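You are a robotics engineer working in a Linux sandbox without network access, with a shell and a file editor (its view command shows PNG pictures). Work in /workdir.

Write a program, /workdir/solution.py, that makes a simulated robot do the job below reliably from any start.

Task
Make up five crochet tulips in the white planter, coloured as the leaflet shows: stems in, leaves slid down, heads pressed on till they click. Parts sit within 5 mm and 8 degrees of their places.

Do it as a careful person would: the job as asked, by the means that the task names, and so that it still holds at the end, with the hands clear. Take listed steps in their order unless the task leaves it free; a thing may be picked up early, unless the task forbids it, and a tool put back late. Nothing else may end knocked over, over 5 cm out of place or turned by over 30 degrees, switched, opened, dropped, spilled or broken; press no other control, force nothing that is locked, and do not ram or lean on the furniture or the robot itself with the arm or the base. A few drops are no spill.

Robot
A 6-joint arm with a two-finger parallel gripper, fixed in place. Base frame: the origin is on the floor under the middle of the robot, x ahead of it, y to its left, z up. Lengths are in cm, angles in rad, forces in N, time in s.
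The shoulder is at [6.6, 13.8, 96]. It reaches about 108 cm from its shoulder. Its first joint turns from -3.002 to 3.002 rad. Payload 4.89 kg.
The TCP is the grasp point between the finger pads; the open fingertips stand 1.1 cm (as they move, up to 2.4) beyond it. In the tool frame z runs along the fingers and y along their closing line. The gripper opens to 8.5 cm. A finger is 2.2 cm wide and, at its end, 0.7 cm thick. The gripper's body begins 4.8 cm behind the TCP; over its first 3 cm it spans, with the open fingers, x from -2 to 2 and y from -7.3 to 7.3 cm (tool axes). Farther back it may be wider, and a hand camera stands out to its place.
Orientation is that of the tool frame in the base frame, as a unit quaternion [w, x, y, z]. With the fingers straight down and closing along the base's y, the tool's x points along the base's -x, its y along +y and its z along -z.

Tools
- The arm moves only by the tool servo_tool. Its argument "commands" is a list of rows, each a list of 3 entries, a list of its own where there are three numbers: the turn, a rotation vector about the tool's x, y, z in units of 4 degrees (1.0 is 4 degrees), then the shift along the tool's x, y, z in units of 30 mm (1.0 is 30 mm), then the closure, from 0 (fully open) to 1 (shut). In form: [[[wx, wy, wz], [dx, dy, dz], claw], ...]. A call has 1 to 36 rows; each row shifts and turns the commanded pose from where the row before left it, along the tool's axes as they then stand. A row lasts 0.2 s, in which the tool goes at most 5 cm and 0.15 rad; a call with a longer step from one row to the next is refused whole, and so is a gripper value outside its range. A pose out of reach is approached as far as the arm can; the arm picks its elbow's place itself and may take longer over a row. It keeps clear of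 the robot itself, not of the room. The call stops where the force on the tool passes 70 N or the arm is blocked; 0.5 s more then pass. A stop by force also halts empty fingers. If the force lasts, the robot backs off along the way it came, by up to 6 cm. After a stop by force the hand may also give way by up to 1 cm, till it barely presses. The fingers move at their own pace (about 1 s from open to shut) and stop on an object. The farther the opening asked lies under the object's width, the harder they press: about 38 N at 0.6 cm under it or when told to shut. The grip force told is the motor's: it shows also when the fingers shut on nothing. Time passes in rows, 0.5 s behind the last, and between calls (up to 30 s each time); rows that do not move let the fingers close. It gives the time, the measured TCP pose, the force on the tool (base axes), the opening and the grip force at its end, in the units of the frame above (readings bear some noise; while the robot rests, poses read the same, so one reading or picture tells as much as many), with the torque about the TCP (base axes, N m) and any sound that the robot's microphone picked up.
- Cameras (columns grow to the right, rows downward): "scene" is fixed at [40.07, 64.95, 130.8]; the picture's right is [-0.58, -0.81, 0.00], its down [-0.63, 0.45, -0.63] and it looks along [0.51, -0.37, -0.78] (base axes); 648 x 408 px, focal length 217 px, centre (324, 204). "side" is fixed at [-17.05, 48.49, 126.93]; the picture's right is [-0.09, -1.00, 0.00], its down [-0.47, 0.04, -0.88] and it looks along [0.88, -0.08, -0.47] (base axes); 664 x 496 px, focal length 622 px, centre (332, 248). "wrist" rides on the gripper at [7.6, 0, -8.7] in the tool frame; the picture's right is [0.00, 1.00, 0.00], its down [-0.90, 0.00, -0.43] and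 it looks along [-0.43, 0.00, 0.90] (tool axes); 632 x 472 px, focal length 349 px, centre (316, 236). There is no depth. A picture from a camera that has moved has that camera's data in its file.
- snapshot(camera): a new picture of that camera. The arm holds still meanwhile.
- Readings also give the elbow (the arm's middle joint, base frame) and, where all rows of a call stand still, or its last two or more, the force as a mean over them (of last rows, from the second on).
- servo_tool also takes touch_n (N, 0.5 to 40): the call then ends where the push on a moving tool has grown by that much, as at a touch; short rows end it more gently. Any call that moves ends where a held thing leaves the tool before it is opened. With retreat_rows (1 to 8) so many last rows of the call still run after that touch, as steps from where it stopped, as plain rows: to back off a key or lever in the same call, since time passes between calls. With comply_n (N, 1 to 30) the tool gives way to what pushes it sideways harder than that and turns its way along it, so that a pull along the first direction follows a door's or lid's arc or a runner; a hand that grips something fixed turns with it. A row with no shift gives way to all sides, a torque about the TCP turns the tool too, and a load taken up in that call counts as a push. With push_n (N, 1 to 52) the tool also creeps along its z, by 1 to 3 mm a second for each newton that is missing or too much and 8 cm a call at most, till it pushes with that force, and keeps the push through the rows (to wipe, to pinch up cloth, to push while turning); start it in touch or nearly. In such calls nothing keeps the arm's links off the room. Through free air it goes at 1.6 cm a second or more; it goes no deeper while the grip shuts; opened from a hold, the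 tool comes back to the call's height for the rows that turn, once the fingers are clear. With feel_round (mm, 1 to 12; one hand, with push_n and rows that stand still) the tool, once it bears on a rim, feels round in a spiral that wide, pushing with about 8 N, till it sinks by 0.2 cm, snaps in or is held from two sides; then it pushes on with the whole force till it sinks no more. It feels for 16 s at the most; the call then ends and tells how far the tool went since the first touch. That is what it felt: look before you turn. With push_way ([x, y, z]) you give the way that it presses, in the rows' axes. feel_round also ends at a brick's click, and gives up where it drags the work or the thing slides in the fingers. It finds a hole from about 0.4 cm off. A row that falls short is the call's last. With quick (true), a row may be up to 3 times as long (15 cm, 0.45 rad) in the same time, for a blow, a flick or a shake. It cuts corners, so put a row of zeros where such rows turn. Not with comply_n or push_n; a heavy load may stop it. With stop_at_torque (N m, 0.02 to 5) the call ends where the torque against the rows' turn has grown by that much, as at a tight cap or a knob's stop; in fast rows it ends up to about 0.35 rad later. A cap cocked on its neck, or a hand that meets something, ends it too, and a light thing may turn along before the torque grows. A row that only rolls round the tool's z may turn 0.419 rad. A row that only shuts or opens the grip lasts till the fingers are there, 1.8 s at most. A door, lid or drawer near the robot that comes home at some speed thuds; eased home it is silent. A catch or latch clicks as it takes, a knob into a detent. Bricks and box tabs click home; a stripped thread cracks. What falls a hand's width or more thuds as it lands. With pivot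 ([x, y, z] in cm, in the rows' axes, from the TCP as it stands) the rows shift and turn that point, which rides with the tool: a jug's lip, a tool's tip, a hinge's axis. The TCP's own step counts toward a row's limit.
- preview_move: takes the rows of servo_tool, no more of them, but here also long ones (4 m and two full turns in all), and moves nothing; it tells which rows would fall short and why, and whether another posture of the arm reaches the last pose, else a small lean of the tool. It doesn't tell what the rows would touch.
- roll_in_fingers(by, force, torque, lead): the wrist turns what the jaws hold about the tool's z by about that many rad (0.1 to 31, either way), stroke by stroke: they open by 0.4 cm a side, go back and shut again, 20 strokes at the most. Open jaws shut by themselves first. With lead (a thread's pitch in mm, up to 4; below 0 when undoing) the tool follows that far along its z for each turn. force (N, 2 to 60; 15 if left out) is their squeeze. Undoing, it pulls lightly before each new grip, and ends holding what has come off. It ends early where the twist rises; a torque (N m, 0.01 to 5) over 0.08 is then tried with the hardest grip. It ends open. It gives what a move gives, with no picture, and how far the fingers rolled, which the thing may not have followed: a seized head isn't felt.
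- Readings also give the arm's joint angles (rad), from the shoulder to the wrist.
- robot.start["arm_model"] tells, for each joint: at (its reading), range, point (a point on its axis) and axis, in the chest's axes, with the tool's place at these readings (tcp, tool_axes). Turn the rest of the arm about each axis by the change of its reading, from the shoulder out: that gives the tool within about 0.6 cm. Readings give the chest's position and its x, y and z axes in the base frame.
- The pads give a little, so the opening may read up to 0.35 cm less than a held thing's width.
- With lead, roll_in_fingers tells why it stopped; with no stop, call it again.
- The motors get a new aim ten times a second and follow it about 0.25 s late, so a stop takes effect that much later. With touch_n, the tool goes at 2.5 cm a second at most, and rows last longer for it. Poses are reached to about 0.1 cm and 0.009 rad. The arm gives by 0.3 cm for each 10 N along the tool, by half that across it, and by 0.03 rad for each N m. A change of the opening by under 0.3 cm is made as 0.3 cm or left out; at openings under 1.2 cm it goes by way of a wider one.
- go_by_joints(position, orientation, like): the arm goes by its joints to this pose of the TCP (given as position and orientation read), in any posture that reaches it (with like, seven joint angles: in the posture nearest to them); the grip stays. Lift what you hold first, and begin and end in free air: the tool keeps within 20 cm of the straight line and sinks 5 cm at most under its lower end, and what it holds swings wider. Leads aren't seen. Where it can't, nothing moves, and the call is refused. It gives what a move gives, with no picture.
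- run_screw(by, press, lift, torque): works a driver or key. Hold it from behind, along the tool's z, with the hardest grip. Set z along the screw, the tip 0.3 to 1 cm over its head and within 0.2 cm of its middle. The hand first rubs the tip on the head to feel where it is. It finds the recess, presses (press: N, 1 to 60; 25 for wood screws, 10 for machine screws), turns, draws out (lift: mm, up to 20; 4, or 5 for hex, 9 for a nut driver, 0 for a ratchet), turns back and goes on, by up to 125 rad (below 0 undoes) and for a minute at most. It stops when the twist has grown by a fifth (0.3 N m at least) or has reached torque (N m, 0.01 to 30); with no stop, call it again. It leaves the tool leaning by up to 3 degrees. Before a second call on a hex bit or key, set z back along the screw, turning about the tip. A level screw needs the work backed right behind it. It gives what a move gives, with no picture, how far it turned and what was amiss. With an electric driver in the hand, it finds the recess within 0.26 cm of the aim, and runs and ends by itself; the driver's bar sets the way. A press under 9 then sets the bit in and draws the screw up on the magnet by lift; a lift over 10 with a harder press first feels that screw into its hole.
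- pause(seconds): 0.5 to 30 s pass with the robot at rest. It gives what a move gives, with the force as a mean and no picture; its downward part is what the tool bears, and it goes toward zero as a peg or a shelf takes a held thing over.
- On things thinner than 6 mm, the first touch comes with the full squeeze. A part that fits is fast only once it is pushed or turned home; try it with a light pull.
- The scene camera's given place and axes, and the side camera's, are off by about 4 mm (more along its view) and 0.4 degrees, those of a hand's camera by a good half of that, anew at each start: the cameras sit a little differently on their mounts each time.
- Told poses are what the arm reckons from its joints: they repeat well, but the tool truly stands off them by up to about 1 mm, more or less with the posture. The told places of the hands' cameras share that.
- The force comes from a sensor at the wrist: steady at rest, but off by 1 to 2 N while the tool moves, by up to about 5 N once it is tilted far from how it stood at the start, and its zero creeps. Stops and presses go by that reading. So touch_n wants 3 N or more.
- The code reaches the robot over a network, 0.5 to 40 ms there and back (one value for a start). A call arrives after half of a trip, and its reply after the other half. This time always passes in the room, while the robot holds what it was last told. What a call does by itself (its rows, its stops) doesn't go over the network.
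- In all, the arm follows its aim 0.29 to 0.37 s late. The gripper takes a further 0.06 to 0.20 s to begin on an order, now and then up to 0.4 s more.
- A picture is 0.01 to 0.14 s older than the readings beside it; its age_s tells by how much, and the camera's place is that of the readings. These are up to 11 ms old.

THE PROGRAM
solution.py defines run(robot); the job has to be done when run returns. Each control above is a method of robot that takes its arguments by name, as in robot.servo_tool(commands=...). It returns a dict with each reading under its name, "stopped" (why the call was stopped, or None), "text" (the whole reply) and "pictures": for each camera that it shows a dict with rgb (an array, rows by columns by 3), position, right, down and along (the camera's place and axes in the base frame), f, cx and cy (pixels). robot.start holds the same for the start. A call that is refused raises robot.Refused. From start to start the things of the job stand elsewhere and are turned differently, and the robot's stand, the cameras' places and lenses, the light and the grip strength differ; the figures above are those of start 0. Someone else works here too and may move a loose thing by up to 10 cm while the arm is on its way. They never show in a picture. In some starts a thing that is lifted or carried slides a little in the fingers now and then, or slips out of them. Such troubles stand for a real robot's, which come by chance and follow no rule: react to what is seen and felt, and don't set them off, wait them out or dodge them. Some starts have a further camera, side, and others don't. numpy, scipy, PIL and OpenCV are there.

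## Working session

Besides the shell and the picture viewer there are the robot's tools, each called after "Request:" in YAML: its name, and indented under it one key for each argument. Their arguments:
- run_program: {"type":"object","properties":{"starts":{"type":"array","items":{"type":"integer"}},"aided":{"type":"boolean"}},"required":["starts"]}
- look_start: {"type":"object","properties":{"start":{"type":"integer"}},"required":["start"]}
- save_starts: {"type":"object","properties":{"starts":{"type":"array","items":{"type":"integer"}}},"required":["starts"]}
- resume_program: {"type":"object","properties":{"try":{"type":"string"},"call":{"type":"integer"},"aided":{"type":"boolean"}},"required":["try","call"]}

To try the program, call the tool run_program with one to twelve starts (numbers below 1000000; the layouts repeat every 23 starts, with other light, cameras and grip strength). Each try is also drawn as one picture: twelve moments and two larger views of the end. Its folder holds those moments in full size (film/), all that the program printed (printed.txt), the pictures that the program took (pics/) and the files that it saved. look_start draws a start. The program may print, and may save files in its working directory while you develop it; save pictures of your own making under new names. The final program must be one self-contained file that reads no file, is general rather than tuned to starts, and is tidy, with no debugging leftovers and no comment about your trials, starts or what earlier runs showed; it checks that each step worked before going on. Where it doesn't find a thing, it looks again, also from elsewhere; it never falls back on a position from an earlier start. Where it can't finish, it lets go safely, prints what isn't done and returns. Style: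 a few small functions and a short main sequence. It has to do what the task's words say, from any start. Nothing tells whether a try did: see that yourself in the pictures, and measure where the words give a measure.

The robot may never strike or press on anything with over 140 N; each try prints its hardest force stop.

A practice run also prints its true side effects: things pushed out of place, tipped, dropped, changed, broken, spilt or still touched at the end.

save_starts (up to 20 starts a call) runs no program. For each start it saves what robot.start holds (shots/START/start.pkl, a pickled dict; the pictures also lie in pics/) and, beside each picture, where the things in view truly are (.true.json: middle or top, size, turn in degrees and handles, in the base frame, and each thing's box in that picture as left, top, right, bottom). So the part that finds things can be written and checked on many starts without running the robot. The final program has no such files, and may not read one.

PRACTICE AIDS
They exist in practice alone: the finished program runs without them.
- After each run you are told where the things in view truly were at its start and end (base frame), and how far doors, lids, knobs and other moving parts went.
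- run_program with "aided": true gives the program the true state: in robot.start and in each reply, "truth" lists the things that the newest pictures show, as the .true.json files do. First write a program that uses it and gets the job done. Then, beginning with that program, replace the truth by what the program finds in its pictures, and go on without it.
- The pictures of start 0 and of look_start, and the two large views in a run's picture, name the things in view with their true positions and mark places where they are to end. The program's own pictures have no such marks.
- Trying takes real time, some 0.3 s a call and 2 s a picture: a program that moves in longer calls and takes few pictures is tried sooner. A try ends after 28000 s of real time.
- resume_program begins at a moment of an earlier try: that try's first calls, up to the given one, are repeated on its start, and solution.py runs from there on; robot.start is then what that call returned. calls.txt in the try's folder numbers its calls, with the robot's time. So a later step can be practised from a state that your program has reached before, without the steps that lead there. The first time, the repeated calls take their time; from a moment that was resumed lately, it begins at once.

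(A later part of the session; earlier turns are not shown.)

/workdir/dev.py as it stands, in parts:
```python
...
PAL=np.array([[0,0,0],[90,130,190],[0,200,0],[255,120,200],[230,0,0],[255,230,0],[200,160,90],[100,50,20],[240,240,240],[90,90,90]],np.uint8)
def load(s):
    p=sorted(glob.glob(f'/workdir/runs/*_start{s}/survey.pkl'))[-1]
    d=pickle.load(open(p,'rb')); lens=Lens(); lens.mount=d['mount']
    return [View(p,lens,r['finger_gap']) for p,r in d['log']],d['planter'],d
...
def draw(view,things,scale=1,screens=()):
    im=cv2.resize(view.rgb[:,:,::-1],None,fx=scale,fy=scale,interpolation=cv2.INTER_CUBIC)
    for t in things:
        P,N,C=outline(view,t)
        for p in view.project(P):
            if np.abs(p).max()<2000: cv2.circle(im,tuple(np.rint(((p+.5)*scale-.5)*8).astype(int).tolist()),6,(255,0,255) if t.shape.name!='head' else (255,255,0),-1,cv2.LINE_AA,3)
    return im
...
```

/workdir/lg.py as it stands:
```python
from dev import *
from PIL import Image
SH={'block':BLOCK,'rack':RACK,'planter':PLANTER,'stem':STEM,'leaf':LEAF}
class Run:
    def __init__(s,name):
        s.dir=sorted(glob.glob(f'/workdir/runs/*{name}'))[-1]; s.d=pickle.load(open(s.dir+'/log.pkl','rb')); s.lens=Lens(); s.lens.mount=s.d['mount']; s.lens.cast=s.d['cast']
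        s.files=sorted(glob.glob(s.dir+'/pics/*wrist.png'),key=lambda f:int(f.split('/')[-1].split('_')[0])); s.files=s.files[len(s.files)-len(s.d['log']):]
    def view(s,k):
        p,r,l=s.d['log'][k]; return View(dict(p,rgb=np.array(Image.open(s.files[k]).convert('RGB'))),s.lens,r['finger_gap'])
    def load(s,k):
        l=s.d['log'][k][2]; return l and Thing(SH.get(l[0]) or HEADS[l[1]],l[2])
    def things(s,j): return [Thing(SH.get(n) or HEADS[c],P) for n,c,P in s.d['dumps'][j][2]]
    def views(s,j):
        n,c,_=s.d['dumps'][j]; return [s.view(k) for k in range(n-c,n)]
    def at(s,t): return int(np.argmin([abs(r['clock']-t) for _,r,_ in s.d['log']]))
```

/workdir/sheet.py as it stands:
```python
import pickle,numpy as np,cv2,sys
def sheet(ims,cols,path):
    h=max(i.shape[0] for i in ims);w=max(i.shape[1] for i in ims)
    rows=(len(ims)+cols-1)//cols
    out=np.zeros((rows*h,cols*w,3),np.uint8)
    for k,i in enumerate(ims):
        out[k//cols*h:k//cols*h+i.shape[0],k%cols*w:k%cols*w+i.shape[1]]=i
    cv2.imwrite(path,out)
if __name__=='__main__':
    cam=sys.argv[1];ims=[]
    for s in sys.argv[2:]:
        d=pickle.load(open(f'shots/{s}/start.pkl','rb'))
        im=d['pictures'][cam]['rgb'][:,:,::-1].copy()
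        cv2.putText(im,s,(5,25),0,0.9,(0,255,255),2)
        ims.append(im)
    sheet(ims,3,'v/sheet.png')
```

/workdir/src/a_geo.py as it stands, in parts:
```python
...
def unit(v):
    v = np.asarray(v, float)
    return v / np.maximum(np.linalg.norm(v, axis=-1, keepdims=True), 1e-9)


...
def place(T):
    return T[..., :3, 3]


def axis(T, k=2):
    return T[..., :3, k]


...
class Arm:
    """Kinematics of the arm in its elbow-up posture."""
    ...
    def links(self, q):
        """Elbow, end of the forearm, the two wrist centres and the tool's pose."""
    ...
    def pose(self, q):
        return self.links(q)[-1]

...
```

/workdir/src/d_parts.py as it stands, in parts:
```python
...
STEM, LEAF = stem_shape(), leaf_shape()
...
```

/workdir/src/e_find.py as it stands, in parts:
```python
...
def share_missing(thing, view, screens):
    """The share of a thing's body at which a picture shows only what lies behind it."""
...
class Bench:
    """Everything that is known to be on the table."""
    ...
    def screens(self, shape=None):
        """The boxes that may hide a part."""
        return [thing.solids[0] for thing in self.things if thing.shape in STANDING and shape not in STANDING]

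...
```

```bash
cd /workdir && export OMP_NUM_THREADS=1; python - <<'EOF'
from dev import *
import re,collections
out=pickle.load(open('runs/016_start12/prev.pkl','rb')); st=pickle.load(open('shots/12/start.pkl','rb')); arm=Arm(st)
c=collections.Counter(); rows=[]
def seg(a,b,p):
    a,b=a[:2],b[:2]; t=np.clip((p-a)@(b-a)/((b-a)@(b-a)+1e-9),0,1); return np.linalg.norm(a+t*(b-a)-p)
M=np.array([-7.7,-15.6]); okmin=[]
def dm(q):
    e,f,i,o,T=arm.links(q); side=unit(i-f); sh=arm.shoulder
    return np.array([seg(e,f,M),seg(f-3*side,i,M),seg(i-3*unit(o-i),o,M),seg(o-3*axis(T),place(T),M),seg(sh+13.8*side,e+13.8*side,M),seg(e,e+13.8*side,M)])
for a,q,t in out:
    m=re.search(r'\(row (\d+): ([^;)]*)',t); c[m.group(2) if m else t[:30]]+=1
    n=int(m.group(1)) if m else 37
    okmin+=[dm(a+(q-a)*k/36) for k in range(1,n)]
    if m: qq=a+(q-a)*n/36; rows.append((m.group(2),qq,dm(qq),place(arm.pose(qq))))
print(c); print(np.min(okmin,0))
for r in sorted(rows,key=lambda r:(r[0],r[2].min())): print(r[0][-22:],r[1],r[2].round(0),r[3].round(0))
EOF
```

```text
Counter({"the arm would meet the robot's body": 124, 'every row is in reach': 94, 'joint 6 at its end (1 is at the shoulder': 1, 'joint 5 at its end (1 is at the shoulder': 1})
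[ 5.68  4.67 18.6   7.07 18.82  7.36]
 (1 is at the shoulder [-0.65 -0.64  1.05  2.13  1.67  0.58] [22. 19. 35. 33. 35. 32.] [ 23.   1. 180.]
 (1 is at the shoulder [-0.88 -0.79  1.81  4.33  0.82 -2.18] [21. 18. 34. 33. 34. 39.] [ 23.  27. 162.]
 meet the robot's body [-1.95 -0.51  2.37  1.46  1.52  1.37] [ 7.  5. 20. 21. 28. 41.] [ 13. -21.  96.]
 meet the robot's body [-2.04 -0.11  1.72  3.64  1.12 -2.34] [ 5. 14. 21. 19. 28. 25.] [  5. -55. 155.]
 meet the robot's body [-1.9  -0.41  2.24  3.14  2.09 -0.01] [ 8.  5. 21. 21. 29. 37.] [ -7. -42. 129.]
 meet the robot's body [-2.04 -0.09  1.54  3.32  1.32 -1.73] [ 5. 15. 22. 20. 28. 25.] [ -1. -57. 160.]
 meet the robot's body [-2.04 -0.09  1.84  1.51  1.7   0.05] [ 5. 15. 22. 24. 28. 24.] [ -2. -39. 106.]
 meet the robot's body [-2.03 -0.04  1.68  2.35  1.25  0.87] [ 5. 18. 24. 29. 28. 22.] [ -2. -63. 124.]
 meet the robot's body [-2.03  0.12  1.86  1.54  1.78  1.88] [ 5. 21. 26. 24. 24. 16.] [ -4. -39.  97.]
 meet the robot's body [-2.03  0.22  2.29  0.96  2.23  2.13] [ 5. 13. 23.  7. 22. 12.] [ -1. -12.  95.]
 meet the robot's body [-2.03  0.06  1.9   1.82  1.37  0.44] [ 5. 19. 25. 34. 26. 18.] [  2. -49.  99.]
 meet the robot's body [-2.02  0.21  2.27  3.93  0.78 -0.03] [ 6. 13. 23. 21. 22. 13.] [ 12. -59. 114.]
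 meet the robot's body [-2.01  0.02  1.59  2.31  1.48 -2.01] [ 6. 20. 26. 32. 27. 20.] [ -7. -64. 125.]
 meet the robot's body [-2.01 -0.    1.6   2.3   1.   -1.8 ] [ 6. 19. 25. 31. 28. 21.] [  4. -65. 128.]
 meet the robot's body [-2.01  0.12  1.71  0.23  1.65  1.41] [ 6. 23. 30. 17. 25. 16.] [  9. -22. 119.]
 meet the robot's body [-2.01  0.19  2.1   3.27  1.73  1.47] [ 6. 18. 25. 28. 23. 13.] [-12. -61. 107.]
 meet the robot's body [-2.01  0.02  1.99  0.59  2.17  0.65] [ 6. 17. 25.  6. 27. 20.] [ -2. -16. 109.]
 meet the robot's body [-2.01  0.22  1.61  2.62  1.71 -0.18] [ 6. 27. 32. 38. 22. 12.] [-15. -69. 118.]
 meet the robot's body [-2.01  0.1   1.63  2.43  1.64  0.67] [ 6. 23. 28. 35. 25. 17.] [-11. -65. 120.]
 meet the robot's body [-2.   -0.12  1.91  2.1   0.97 -0.61] [ 6. 14. 22. 28. 28. 25.] [ 10. -56. 114.]
 meet the robot's body [-2.   -0.02  1.69  3.62  1.83 -0.39] [ 6. 18. 24. 23. 28. 22.] [-11. -54. 153.]
 meet the robot's body [-1.95 -0.59  2.02  2.68  2.57  0.55] [ 8.  6. 20.  9. 28. 44.] [-12. -26. 142.]
 meet the robot's body [-2.    0.14  1.32  2.2   2.23 -1.24] [ 6. 25. 30. 38. 24. 15.] [-22. -59. 135.]
 meet the robot's body [-1.99 -0.05  2.04  2.92  0.87  0.55] [ 6. 14. 23. 25. 28. 23.] [ 10. -61. 120.]
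 meet the robot's body [-1.99  0.08  2.26  1.51  0.58 -1.11] [ 6. 12. 22. 26. 26. 17.] [ 25. -39.  95.]
 meet the robot's body [-1.98  0.11  2.31  0.67  1.05  1.72] [ 6. 11. 22. 21. 25. 16.] [ 26. -18. 103.]
 meet the robot's body [-1.98  0.25  1.86  2.41  0.92 -0.82] [ 6. 24. 29. 38. 22. 11.] [  8. -66. 102.]
 meet the robot's body [-1.98  0.07  1.28  2.63  1.06 -1.43] [ 6. 22. 28. 28. 26. 18.] [  4. -69. 151.]
 meet the robot's body [-1.98 -0.15  1.84  1.48  0.76  2.17] [ 6. 13. 22. 29. 28. 27.] [ 19. -48. 115.]
 meet the robot's body [-1.81 -0.48  1.74  4.39  1.71  0.43] [10.  7. 23. 22. 30. 39.] [ 14. -10. 170.]
 meet the robot's body [-1.97  0.08  2.28  4.    2.38 -1.91] [ 7. 12. 23. 22. 26. 18.] [-16. -42. 121.]
 meet the robot's body [-1.96  0.46  1.46  2.42  1.21 -1.32] [ 7. 36. 39. 48. 21.  7.] [ -2. -78. 106.]
 meet the robot's body [-1.87 -0.12  2.46  1.71  1.09  1.01] [ 9.  7. 22. 25. 29. 26.] [ 24. -25.  88.]
 meet the robot's body [-1.99  0.57  1.7  -0.1   1.03 -0.51] [ 7. 33. 33. 32. 20.  7.] [ 17. -39. 114.]
 meet the robot's body [-1.94 -0.19  1.95  1.96  0.92  1.64] [ 7. 12. 22. 28. 29. 28.] [ 16. -51. 113.]
 meet the robot's body [-1.94 -0.15  1.62  1.93  1.32 -0.54] [ 7. 14. 23. 29. 29. 27.] [  5. -56. 125.]
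 meet the robot's body [-1.94  0.43  1.43  1.59  0.69 -0.51] [ 7. 36. 39. 49. 21.  7.] [ 14. -68. 106.]
 meet the robot's body [-1.94  0.45  1.55  1.91  1.52  1.79] [ 7. 35. 38. 48. 21.  7.] [ -3. -63.  93.]
 meet the robot's body [-1.97  0.57  1.81  2.71  1.47  0.53] [ 7. 30. 34. 43. 20.  7.] [ -6. -68.  84.]
 meet the robot's body [-1.94  0.41  1.64  0.76  0.86  1.24] [ 7. 32. 37. 39. 21.  8.] [ 20. -45. 102.]
 meet the robot's body [-1.94 -0.18  1.86  1.66  1.1   0.94] [ 7. 13. 23. 29. 29. 28.] [ 14. -47. 111.]
 meet the robot's body [-1.93  0.39  1.45  3.48  1.5  -0.77] [ 7. 35. 40. 37. 21.  8.] [ -7. -78. 137.]
 meet the robot's body [-1.93  0.05  2.3   3.36  1.25  1.27] [ 7. 12. 23. 24. 27. 19.] [  7. -59. 107.]
 meet the robot's body [-1.91 -0.62  2.    2.77  2.16 -0.95] [10.  7. 22. 15. 29. 45.] [ -6. -33. 144.]
 meet the robot's body [-1.93  0.33  1.56  3.85  0.99 -0.44] [ 7. 32. 35. 32. 22.  9.] [  8. -71. 141.]
 meet the robot's body [-1.93  0.39  0.88  1.55  1.25 -0.13] [ 7. 34. 38. 47. 21.  8.] [  2. -73. 128.]
 meet the robot's body [-1.98  0.59  1.23  2.98  1.12 -0.61] [ 7. 42. 45. 47. 20.  7.] [ -6. -88. 123.]
 meet the robot's body [-1.92  0.42  2.    2.81  0.94  1.27] [ 7. 24. 30. 37. 21.  8.] [ 11. -66.  91.]
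 meet the robot's body [-1.92  0.29  1.5   1.04  1.23 -1.93] [ 8. 31. 36. 37. 22. 10.] [ 12. -47. 105.]
 meet the robot's body [-1.92  0.33  1.66  1.66  0.99  0.05] [ 8. 31. 35. 45. 22.  9.] [ 13. -59.  98.]
 meet the robot's body [-1.92 -0.2   1.84  1.36  1.88  0.5 ] [ 8. 12. 23. 20. 29. 29.] [  0. -34. 110.]
 meet the robot's body [-1.91  0.44  2.12  3.72  0.82  1.65] [ 8. 21. 28. 29. 21.  8.] [ 14. -66. 104.]
 meet the robot's body [-1.91 -0.19  1.55  1.83  1.21  1.35] [ 8. 12. 23. 28. 29. 28.] [ 10. -54. 130.]
 meet the robot's body [-1.9  -0.22  1.86 -0.05  1.01 -0.46] [ 8. 12. 23. 23. 29. 30.] [ 28. -16. 127.]
 meet the robot's body [-1.9   0.01  2.32  3.47  2.34 -1.18] [ 8. 11. 23. 25. 29. 20.] [-13. -45. 113.]
 meet the robot's body [-1.9  -0.15  2.12  3.09  0.96  1.22] [ 8. 12. 23. 23. 29. 27.] [ 15. -58. 123.]
 meet the robot's body [-1.9  -0.22  1.76  1.85  1.41  0.26] [ 8. 12. 23. 28. 29. 30.] [  7. -50. 119.]
 meet the robot's body [-1.87 -0.32  1.64  1.21  0.72  1.04] [ 8.  8. 22. 25. 29. 33.] [ 27. -41. 129.]
 meet the robot's body [-1.89  0.35  1.04 -0.13  0.55  1.89] [ 8. 34. 40. 41. 22.  9.] [ 25. -50. 132.]
 meet the robot's body [-1.89 -0.09  1.47  2.56  1.21 -1.32] [ 8. 16. 26. 26. 29. 24.] [  8. -63. 146.]
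 meet the robot's body [-1.89 -0.2   2.1   0.93  1.42  2.02] [ 8. 11. 23. 24. 29. 29.] [ 18. -19. 103.]
 meet the robot's body [-1.89 -0.17  2.3   2.46  1.93 -1.37] [ 8.  9. 22. 26. 29. 27.] [ -3. -42.  99.]
 meet the robot's body [-1.99  0.64  1.36  4.59  1.07 -1.42] [ 8. 41. 38. 36. 20.  8.] [  3. -68. 137.]
 meet the robot's body [-1.88 -0.19  2.08  3.5   1.64  0.41] [ 8. 12. 24. 23. 29. 28.] [  1. -54. 137.]
 meet the robot's body [-1.87 -0.22  2.3   1.21  2.02 -0.6 ] [ 9.  8. 22. 12. 29. 29.] [  5. -15.  96.]
 meet the robot's body [-1.85 -0.32  1.64  1.75  1.87  1.02] [ 9.  8. 22. 27. 29. 33.] [ -0. -43. 129.]
 meet the robot's body [-1.88 -0.04  1.42  3.    1.26  1.93] [ 8. 19. 28. 25. 29. 22.] [  8. -63. 157.]
 meet the robot's body [-1.87 -0.18  1.52  1.15  1.14  0.39] [ 9. 13. 24. 30. 29. 28.] [ 18. -42. 123.]
 meet the robot's body [-1.86 -0.01  1.34  1.93  1.53 -1.16] [ 9. 20. 27. 33. 29. 21.] [  3. -61. 134.]
 meet the robot's body [-2.02  0.68  1.49  3.84  2.22 -1.98] [ 9. 39. 43. 41. 19.  9.] [-29. -69. 119.]
 meet the robot's body [-2.07  0.73  1.61  0.37  1.37  1.26] [ 9. 36. 37. 25. 18.  9.] [  7. -36. 101.]
 meet the robot's body [-1.83 -0.01  1.32  2.03  1.07 -0.6 ] [ 9. 20. 28. 33. 30. 21.] [ 15. -63. 139.]
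 meet the robot's body [-1.82 -0.04  1.35  0.47  2.15  1.68] [ 9. 19. 28. 13. 30. 22.] [ -1. -27. 128.]
 meet the robot's body [-1.82 -0.13  1.46  1.82  1.32  1.45] [ 9. 16. 26. 31. 30. 26.] [ 12. -56. 132.]
 meet the robot's body [-1.81 -0.08  1.38  4.11  2.03 -0.08] [10. 17. 24. 18. 30. 24.] [  1. -31. 173.]
 meet the robot's body [-1.8   0.04  1.19  1.84  2.01  2.24] [10. 22. 29. 37. 29. 19.] [ -5. -59. 139.]
 meet the robot's body [-1.77 -0.19  1.49  0.79  1.91 -1.16] [10. 14. 25. 18. 30. 28.] [  6. -28. 124.]
 meet the robot's body [-1.76 -0.32  2.08  4.26  2.22 -1.11] [11. 10. 24. 14. 30. 33.] [ -0. -28. 150.]
 meet the robot's body [-1.83  0.59  2.08  1.26  1.65 -0.32] [10. 24. 32. 21. 23. 10.] [ 12. -22.  82.]
 meet the robot's body [-1.75  0.14  1.05  0.77  2.65  0.91] [11. 26. 33. 29. 27. 16.] [-10. -45. 138.]
 meet the robot's body [-1.67 -0.2   1.59  4.29  2.35 -1.8 ] [12. 16. 26. 11. 31. 28.] [  0. -24. 164.]
 meet the robot's body [-1.7   0.06  1.1   1.75  2.29 -0.8 ] [12. 23. 31. 38. 29. 19.] [ -4. -56. 145.]
 meet the robot's body [-1.69 -0.19  1.44  3.81  1.82 -0.87] [12. 15. 25. 24. 31. 28.] [ 10. -34. 175.]
 meet the robot's body [-1.68 -0.03  1.26  0.73  2.44  2.4 ] [12. 21. 30. 21. 31. 22.] [ -3. -36. 133.]
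 meet the robot's body [-1.59 -0.34  1.51  1.3   1.16 -1.33] [13. 12. 27. 30. 31. 33.] [ 28. -35. 131.]
 meet the robot's body [-1.67  0.46  2.08 -0.11  1.47 -1.52] [12. 26. 30. 28. 26. 12.] [ 19. -23. 118.]
 meet the robot's body [-1.49 -0.48  2.18 -0.07  1.97  0.89] [15. 13. 28. 25. 32. 37.] [ 10.   5. 123.]
 meet the robot's body [-1.62  0.16  1.96 -0.59  1.89  1.51] [13. 26. 30. 20. 28. 16.] [ 11. -22. 134.]
 meet the robot's body [-1.62 -0.18  1.37  0.62  0.9   1.06] [13. 16. 28. 33. 31. 27.] [ 33. -28. 131.]
 meet the robot's body [-1.47 -0.43  1.6   4.24  1.91  0.5 ] [15. 13. 29. 21. 32. 35.] [ 12.  -9. 173.]
 meet the robot's body [-1.1  -0.81  2.46  3.63  2.66  0.99] [19. 16. 33. 13. 34. 43.] [  5. -17. 136.]
 meet the robot's body [-1.77  0.67  0.97 -0.02  2.74  2.42] [13. 48. 52. 37. 24. 13.] [-14. -52. 118.]
 meet the robot's body [-1.24 -0.14  2.23  0.03  2.43 -1.35] [18. 23. 34. 13. 33. 24.] [  4. -10. 117.]
 meet the robot's body [-1.8   0.7   1.36  2.95  2.63  1.47] [13. 44. 48. 55. 24. 13.] [-19. -74. 110.]
 meet the robot's body [-1.56  0.35  2.3   1.93  1.78  1.08] [14. 21. 31. 24. 28. 14.] [ 14. -25.  77.]
 meet the robot's body [-1.55  0.27  1.17  0.3   2.52  1.66] [14. 36. 43. 27. 28. 15.] [  1. -42. 127.]
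 meet the robot's body [-1.54 -0.    2.22  0.79  1.53 -1.23] [14. 19. 32. 28. 32. 21.] [ 21.  -8. 102.]
 meet the robot's body [-1.34 -0.5   1.6  -0.68  0.99 -0.39] [17. 14. 30. 29. 33. 36.] [ 30.  13. 146.]
 meet the robot's body [-1.54 -0.29  1.45  3.06  0.92  0.34] [14. 14. 28. 26. 32. 31.] [ 35. -38. 168.]
 meet the robot's body [-1.32 -0.49  1.58  1.44  1.84 -0.15] [17. 15. 31. 32. 33. 36.] [ 21. -29. 133.]
 meet the robot's body [-1.47 -0.11  0.98  1.23  2.43 -1.1 ] [15. 17. 30. 28. 32. 24.] [  5. -41. 152.]
 meet the robot's body [-1.39 -0.26  1.19  3.32  0.72  0.69] [16. 15. 30. 28. 33. 29.] [ 41. -18. 179.]
 meet the robot's body [-1.39 -0.06  2.26  0.82  1.39  1.51] [16. 21. 34. 32. 33. 22.] [ 25.  -4. 101.]
 meet the robot's body [-1.33 -0.1   1.14 -0.41  1.99  2.42] [17. 22. 35. 21. 33. 24.] [ 12.  -8. 146.]
 meet the robot's body [-1.28  0.18  1.87  0.02  2.38 -1.56] [18. 35. 41. 18. 32. 18.] [  9. -23. 118.]
 meet the robot's body [-1.47  0.58  1.57  1.87  2.67 -1.6 ] [18. 44. 48. 49. 29. 18.] [  4. -63.  97.]
 meet the robot's body [-1.19 -0.07  2.2   0.61  1.24 -0.24] [19. 26. 38. 37. 34. 22.] [ 29.   1. 107.]
 meet the robot's body [-1.14 -0.43  2.2   0.49  1.24 -0.63] [19. 20. 34. 36. 34. 32.] [ 26.   7. 111.]
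 meet the robot's body [-1.14 -0.06  1.84 -0.16  1.94  0.25] [19. 32. 40. 24. 34. 22.] [ 15.  -8. 129.]
 meet the robot's body [-1.32  0.5   2.24  1.74  1.73  0.9 ] [19. 28. 38. 28. 31. 19.] [ 21. -18.  76.]
 meet the robot's body [-1.07  0.2   2.3   1.06  1.6  -1.47] [20. 30. 41. 32. 33. 20.] [21. -2. 93.]
 meet the robot's body [-1.02 -0.1   1.93 -0.45  1.88  2.15] [20. 32. 39. 26. 34. 22.] [ 16.  -5. 136.]
 meet the robot's body [-1.03  0.25  2.55  1.26  1.34 -0.66] [20. 24. 37. 36. 34. 20.] [22.  9. 90.]
 meet the robot's body [-1.16  0.4   2.42  1.29  1.42  1.1 ] [20. 26. 38. 35. 33. 20.] [24.  2. 87.]
 meet the robot's body [-0.58 -0.19  2.42  1.35  1.44 -1.18] [21. 31. 42. 40. 34. 21.] [24.  8. 91.]
 meet the robot's body [-0.77 -0.04  2.3   1.11  1.63 -0.67] [21. 33. 43. 34. 35. 21.] [22.  1. 94.]
 meet the robot's body [-0.71  0.04  1.36  0.05  2.26  1.22] [21. 44. 52. 31. 35. 21.] [ 23. -17. 131.]
 meet the robot's body [-1.14  0.43  2.34  1.    1.31 -0.55] [21. 28. 39. 37. 33. 21.] [27.  2. 93.]
 meet the robot's body [-1.03  0.34  2.27  0.88  1.46 -1.62] [21. 32. 42. 36. 34. 21.] [24.  1. 96.]
 meet the robot's body [-0.85  0.32  2.25  0.78  1.74  1.48] [23. 36. 45. 30. 34. 23.] [19. -1. 99.]
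 meet the robot's body [-1.15  0.61  2.38  2.05  1.8   0.62] [25. 27. 38. 28. 33. 25.] [ 20. -13.  70.]
 meet the robot's body [-1.14  0.65  2.28  2.07  2.04  1.05] [26. 30. 40. 26. 33. 26.] [ 18. -21.  70.]
 meet the robot's body [-0.64  0.51  2.26  0.35  1.24 -0.04] [30. 41. 45. 44. 35. 30.] [ 29.  10. 107.]
 meet the robot's body [-0.65  0.55  2.55  1.19  0.99 -1.82] [31. 31. 41. 40. 35. 31.] [23. 20. 90.]
 meet the robot's body [-0.41  0.65  2.62  2.32  1.56 -2.6 ] [34. 32. 42. 36. 34. 38.] [18. 10. 69.]
 meet the robot's body [-0.59  0.59  2.51  1.6   1.4   2.15] [33. 33. 44. 38. 34. 33.] [18. 13. 80.]
```

```bash
cd /workdir && export OMP_NUM_THREADS=1; python - <<'EOF'
from dev import *
import re
from scipy.optimize import minimize
out=pickle.load(open('runs/016_start12/prev.pkl','rb')); st=pickle.load(open('shots/12/start.pkl','rb')); arm=Arm(st)
ok=[];bad=[]
for a,q,t in out:
    m=re.search(r'\(row (\d+): ([^;)]*)',t); n=int(m.group(1)) if m else 37
    ok+=[a+(q-a)*k/36 for k in range(1,n-1)]
    if m and 'body' in m.group(2): bad.append(a+(q-a)*n/36)
ok=np.array(ok);bad=np.array(bad+[[-1.86,-0.17,2.22,1.66,0.83,0.45]])
def segd(p,a,b):
    t=np.clip(np.sum((p-a)*(b-a),-1)/np.sum((b-a)**2,-1),0,1); return np.linalg.norm(a+t[...,None]*(b-a)-p,axis=-1)
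def feats(q):
    e,f,i,o,T=arm.links(q); side=unit(i-f); z=axis(T); x=axis(T,0)
    hand=[place(T),place(T)-10*z,place(T)-10*z+5*x]
    return e,f,side,o,T,np.min([segd(h,e,f) for h in hand],0),np.min([segd(h,arm.shoulder-100*Z,arm.shoulder) for h in hand],0),np.min([segd(h,arm.shoulder+13.8*side,e+13.8*side) for h in hand],0)
F=feats(ok);G=feats(bad)
sel=lambda F:(place(F[4])[:,2]<135)&(F[6]>32)&(F[7]>20)
print('ok min hand-forearm',np.sort(F[5])[:8])
def room(x,F):
    e,f,side=F[:3]; P=[e+s*(f-e) for s in np.linspace(0,1,9)]+[f-3*side]
    r=[x[4]]+[x[5]]*7+[x[6]]*2
    return np.min([np.linalg.norm(p[:,:2]-x[:2]-np.maximum(p[:,2:]-120,-20)*x[2:4],axis=1)-k for p,k in zip(P,r)],0)
b=sel(G)&(G[5]>14.5); o=sel(F)
loss=lambda x:np.sum(np.maximum(room(x,G)[b],0)**2)+0.3*np.sum(np.maximum(-room(x,F)[o],0)**2)
r=minimize(loss,[-7.7,-15.6,0,0,8,8,8],method='Powell'); print(r.x,r.fun,b.sum())
for k in np.flatnonzero(sel(G)):
    if room(r.x,G)[k]>0.7: print(bad[k],round(room(r.x,G)[k],1),round(G[5][k],1),G[1][k],place(G[4])[k])
print(np.sort(room(r.x,F)[o])[:10])
x=np.array([-7.7,-15.6,0,0,10,10,10]); 
for k in np.flatnonzero(sel(G)):
    if room(x,G)[k]>0 and G[5][k]>14.5: print('v',bad[k],round(room(x,G)[k],1),round(G[5][k],1),G[1][k],place(G[4])[k])
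EOF
```

```text
ok min hand-forearm [6.58 6.68 6.79 6.82 7.04 7.08 7.25 7.42]
[ -9.12 -23.63   0.37   0.36   3.87   3.18   4.44] 14.790691888045341 51
[-1.89 -0.17  2.3   2.46  1.93 -1.37] 1.0 15.2 [ -2.08 -24.72 116.98] [ -2.57 -42.11  98.66]
[-1.8   0.7   1.36  2.95  2.63  1.47] 4.6 12.2 [ -7.94 -60.42 110.1 ] [-18.91 -73.82 110.37]
[-0.71  0.04  1.36  0.05  2.26  1.22] 14.6 11.2 [ 36.52 -26.39 144.98] [ 23.08 -17.43 131.15]
[-1.62 -0.18  1.37  0.62  0.9   1.06] 1.4 26.6 [  4.59 -28.69 152.51] [ 33.08 -28.36 131.15]
[-1.47  0.58  1.57  1.87  2.67 -1.6 ] 9.8 10.5 [ 11.62 -55.88 110.16] [  4.14 -63.31  96.91]
[-1.77  0.67  0.97 -0.02  2.74  2.42] 4.5 9.9 [ -7.15 -64.06 126.88] [-13.73 -52.17 117.7 ]
[-1.93  0.05  2.3   3.36  1.25  1.27] 0.7 24.5 [ -4.55 -28.15 110.79] [  6.56 -58.71 106.89]
[-1.59 -0.34  1.51  1.3   1.16 -1.33] 1.6 22.7 [  5.58 -21.69 151.51] [ 28.35 -35.11 130.91]
[-1.55  0.27  1.17  0.3   2.52  1.66] 5.8 12.1 [  7.02 -50.03 142.12] [  0.53 -41.55 127.19]
[-1.9   0.01  2.32  3.47  2.34 -1.18] 1.7 10.6 [ -3.33 -27.14 111.47] [-13.11 -44.84 113.31]
[-1.68 -0.03  1.26  0.73  2.44  2.4 ] 1.5 13.8 [  2.04 -35.57 151.56] [ -3.18 -36.23 133.09]
[-1.28  0.18  1.87  0.02  2.38 -1.56] 10.7 10.1 [ 18.11 -40.59 119.51] [  8.65 -23.11 118.1 ]
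[-1.77 -1.6  -1.57 -1.38 -1.34 -1.33 -1.31 -1.21 -1.09 -0.94]
v [-1.32 -0.49  1.58  1.44  1.84 -0.15] 4.5 16.9 [  9.72 -14.27 151.6 ] [ 20.82 -29.31 133.07]
v [-1.77 -0.19  1.49  0.79  1.91 -1.16] 0.5 14.7 [  0.14 -28.91 148.41] [  5.74 -27.85 123.61]
v [-1.62 -0.18  1.37  0.62  0.9   1.06] 3.0 26.6 [  4.59 -28.69 152.51] [ 33.08 -28.36 131.15]
v [-1.59 -0.34  1.51  1.3   1.16 -1.33] 1.9 22.7 [  5.58 -21.69 151.51] [ 28.35 -35.11 130.91]
```

```bash
cd /workdir && export OMP_NUM_THREADS=1; python - <<'EOF'
from lg import *
r=Run('014_start2'); v=r.view(26); th=r.things(0); b=Bench(th[0]); b.things=th
for t in th:
    if t.shape is STEM: print(t.middle,axis(t.pose),share_missing(t,v,b.screens()))
for t in r.things(1):
    if t.shape is STEM: print(t.middle,axis(t.pose),share_missing(t,v,b.screens()))
im=draw(v,[t for t in r.things(1) if t.shape is STEM],1)
V=r.views(0)
ims=[im,PAL[v.labels][:,:,::-1]]+[draw(V[k],[t for t in th if t.shape is STEM],1) for k in (2,3)]
cv2.imwrite('v/a.png',np.vstack([np.hstack(ims[:2]),np.hstack(ims[2:])]))
EOF
```

```text
[ 48.67 -46.24  82.39] [0. 0. 1.] 0.8181818181818182
[ 53.85 -46.36  82.34] [ 0. -0.  1.] 0.6363636363636364
[ 48.51 -51.43  82.37] [0. 0. 1.] 0.09090909090909091
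[ 53.75 -51.56  81.75] [0. 0. 1.] 0.8181818181818182
[ 58.96 -49.13  82.33] [0. 0. 1.] 0.8181818181818182
[ 53.82 -46.38  82.42] [ 0. -0.  1.] 0.5454545454545454
[ 48.5  -51.44  82.4 ] [0. 0. 1.] 0.09090909090909091
[ 49.55 -80.91  83.64] [-0.  0.  1.] 0.0
[ 49.52 -75.65  83.64] [-0.  0.  1.] 0.0
[ 49.53 -70.51  83.63] [0. 0. 1.] 0.0
```

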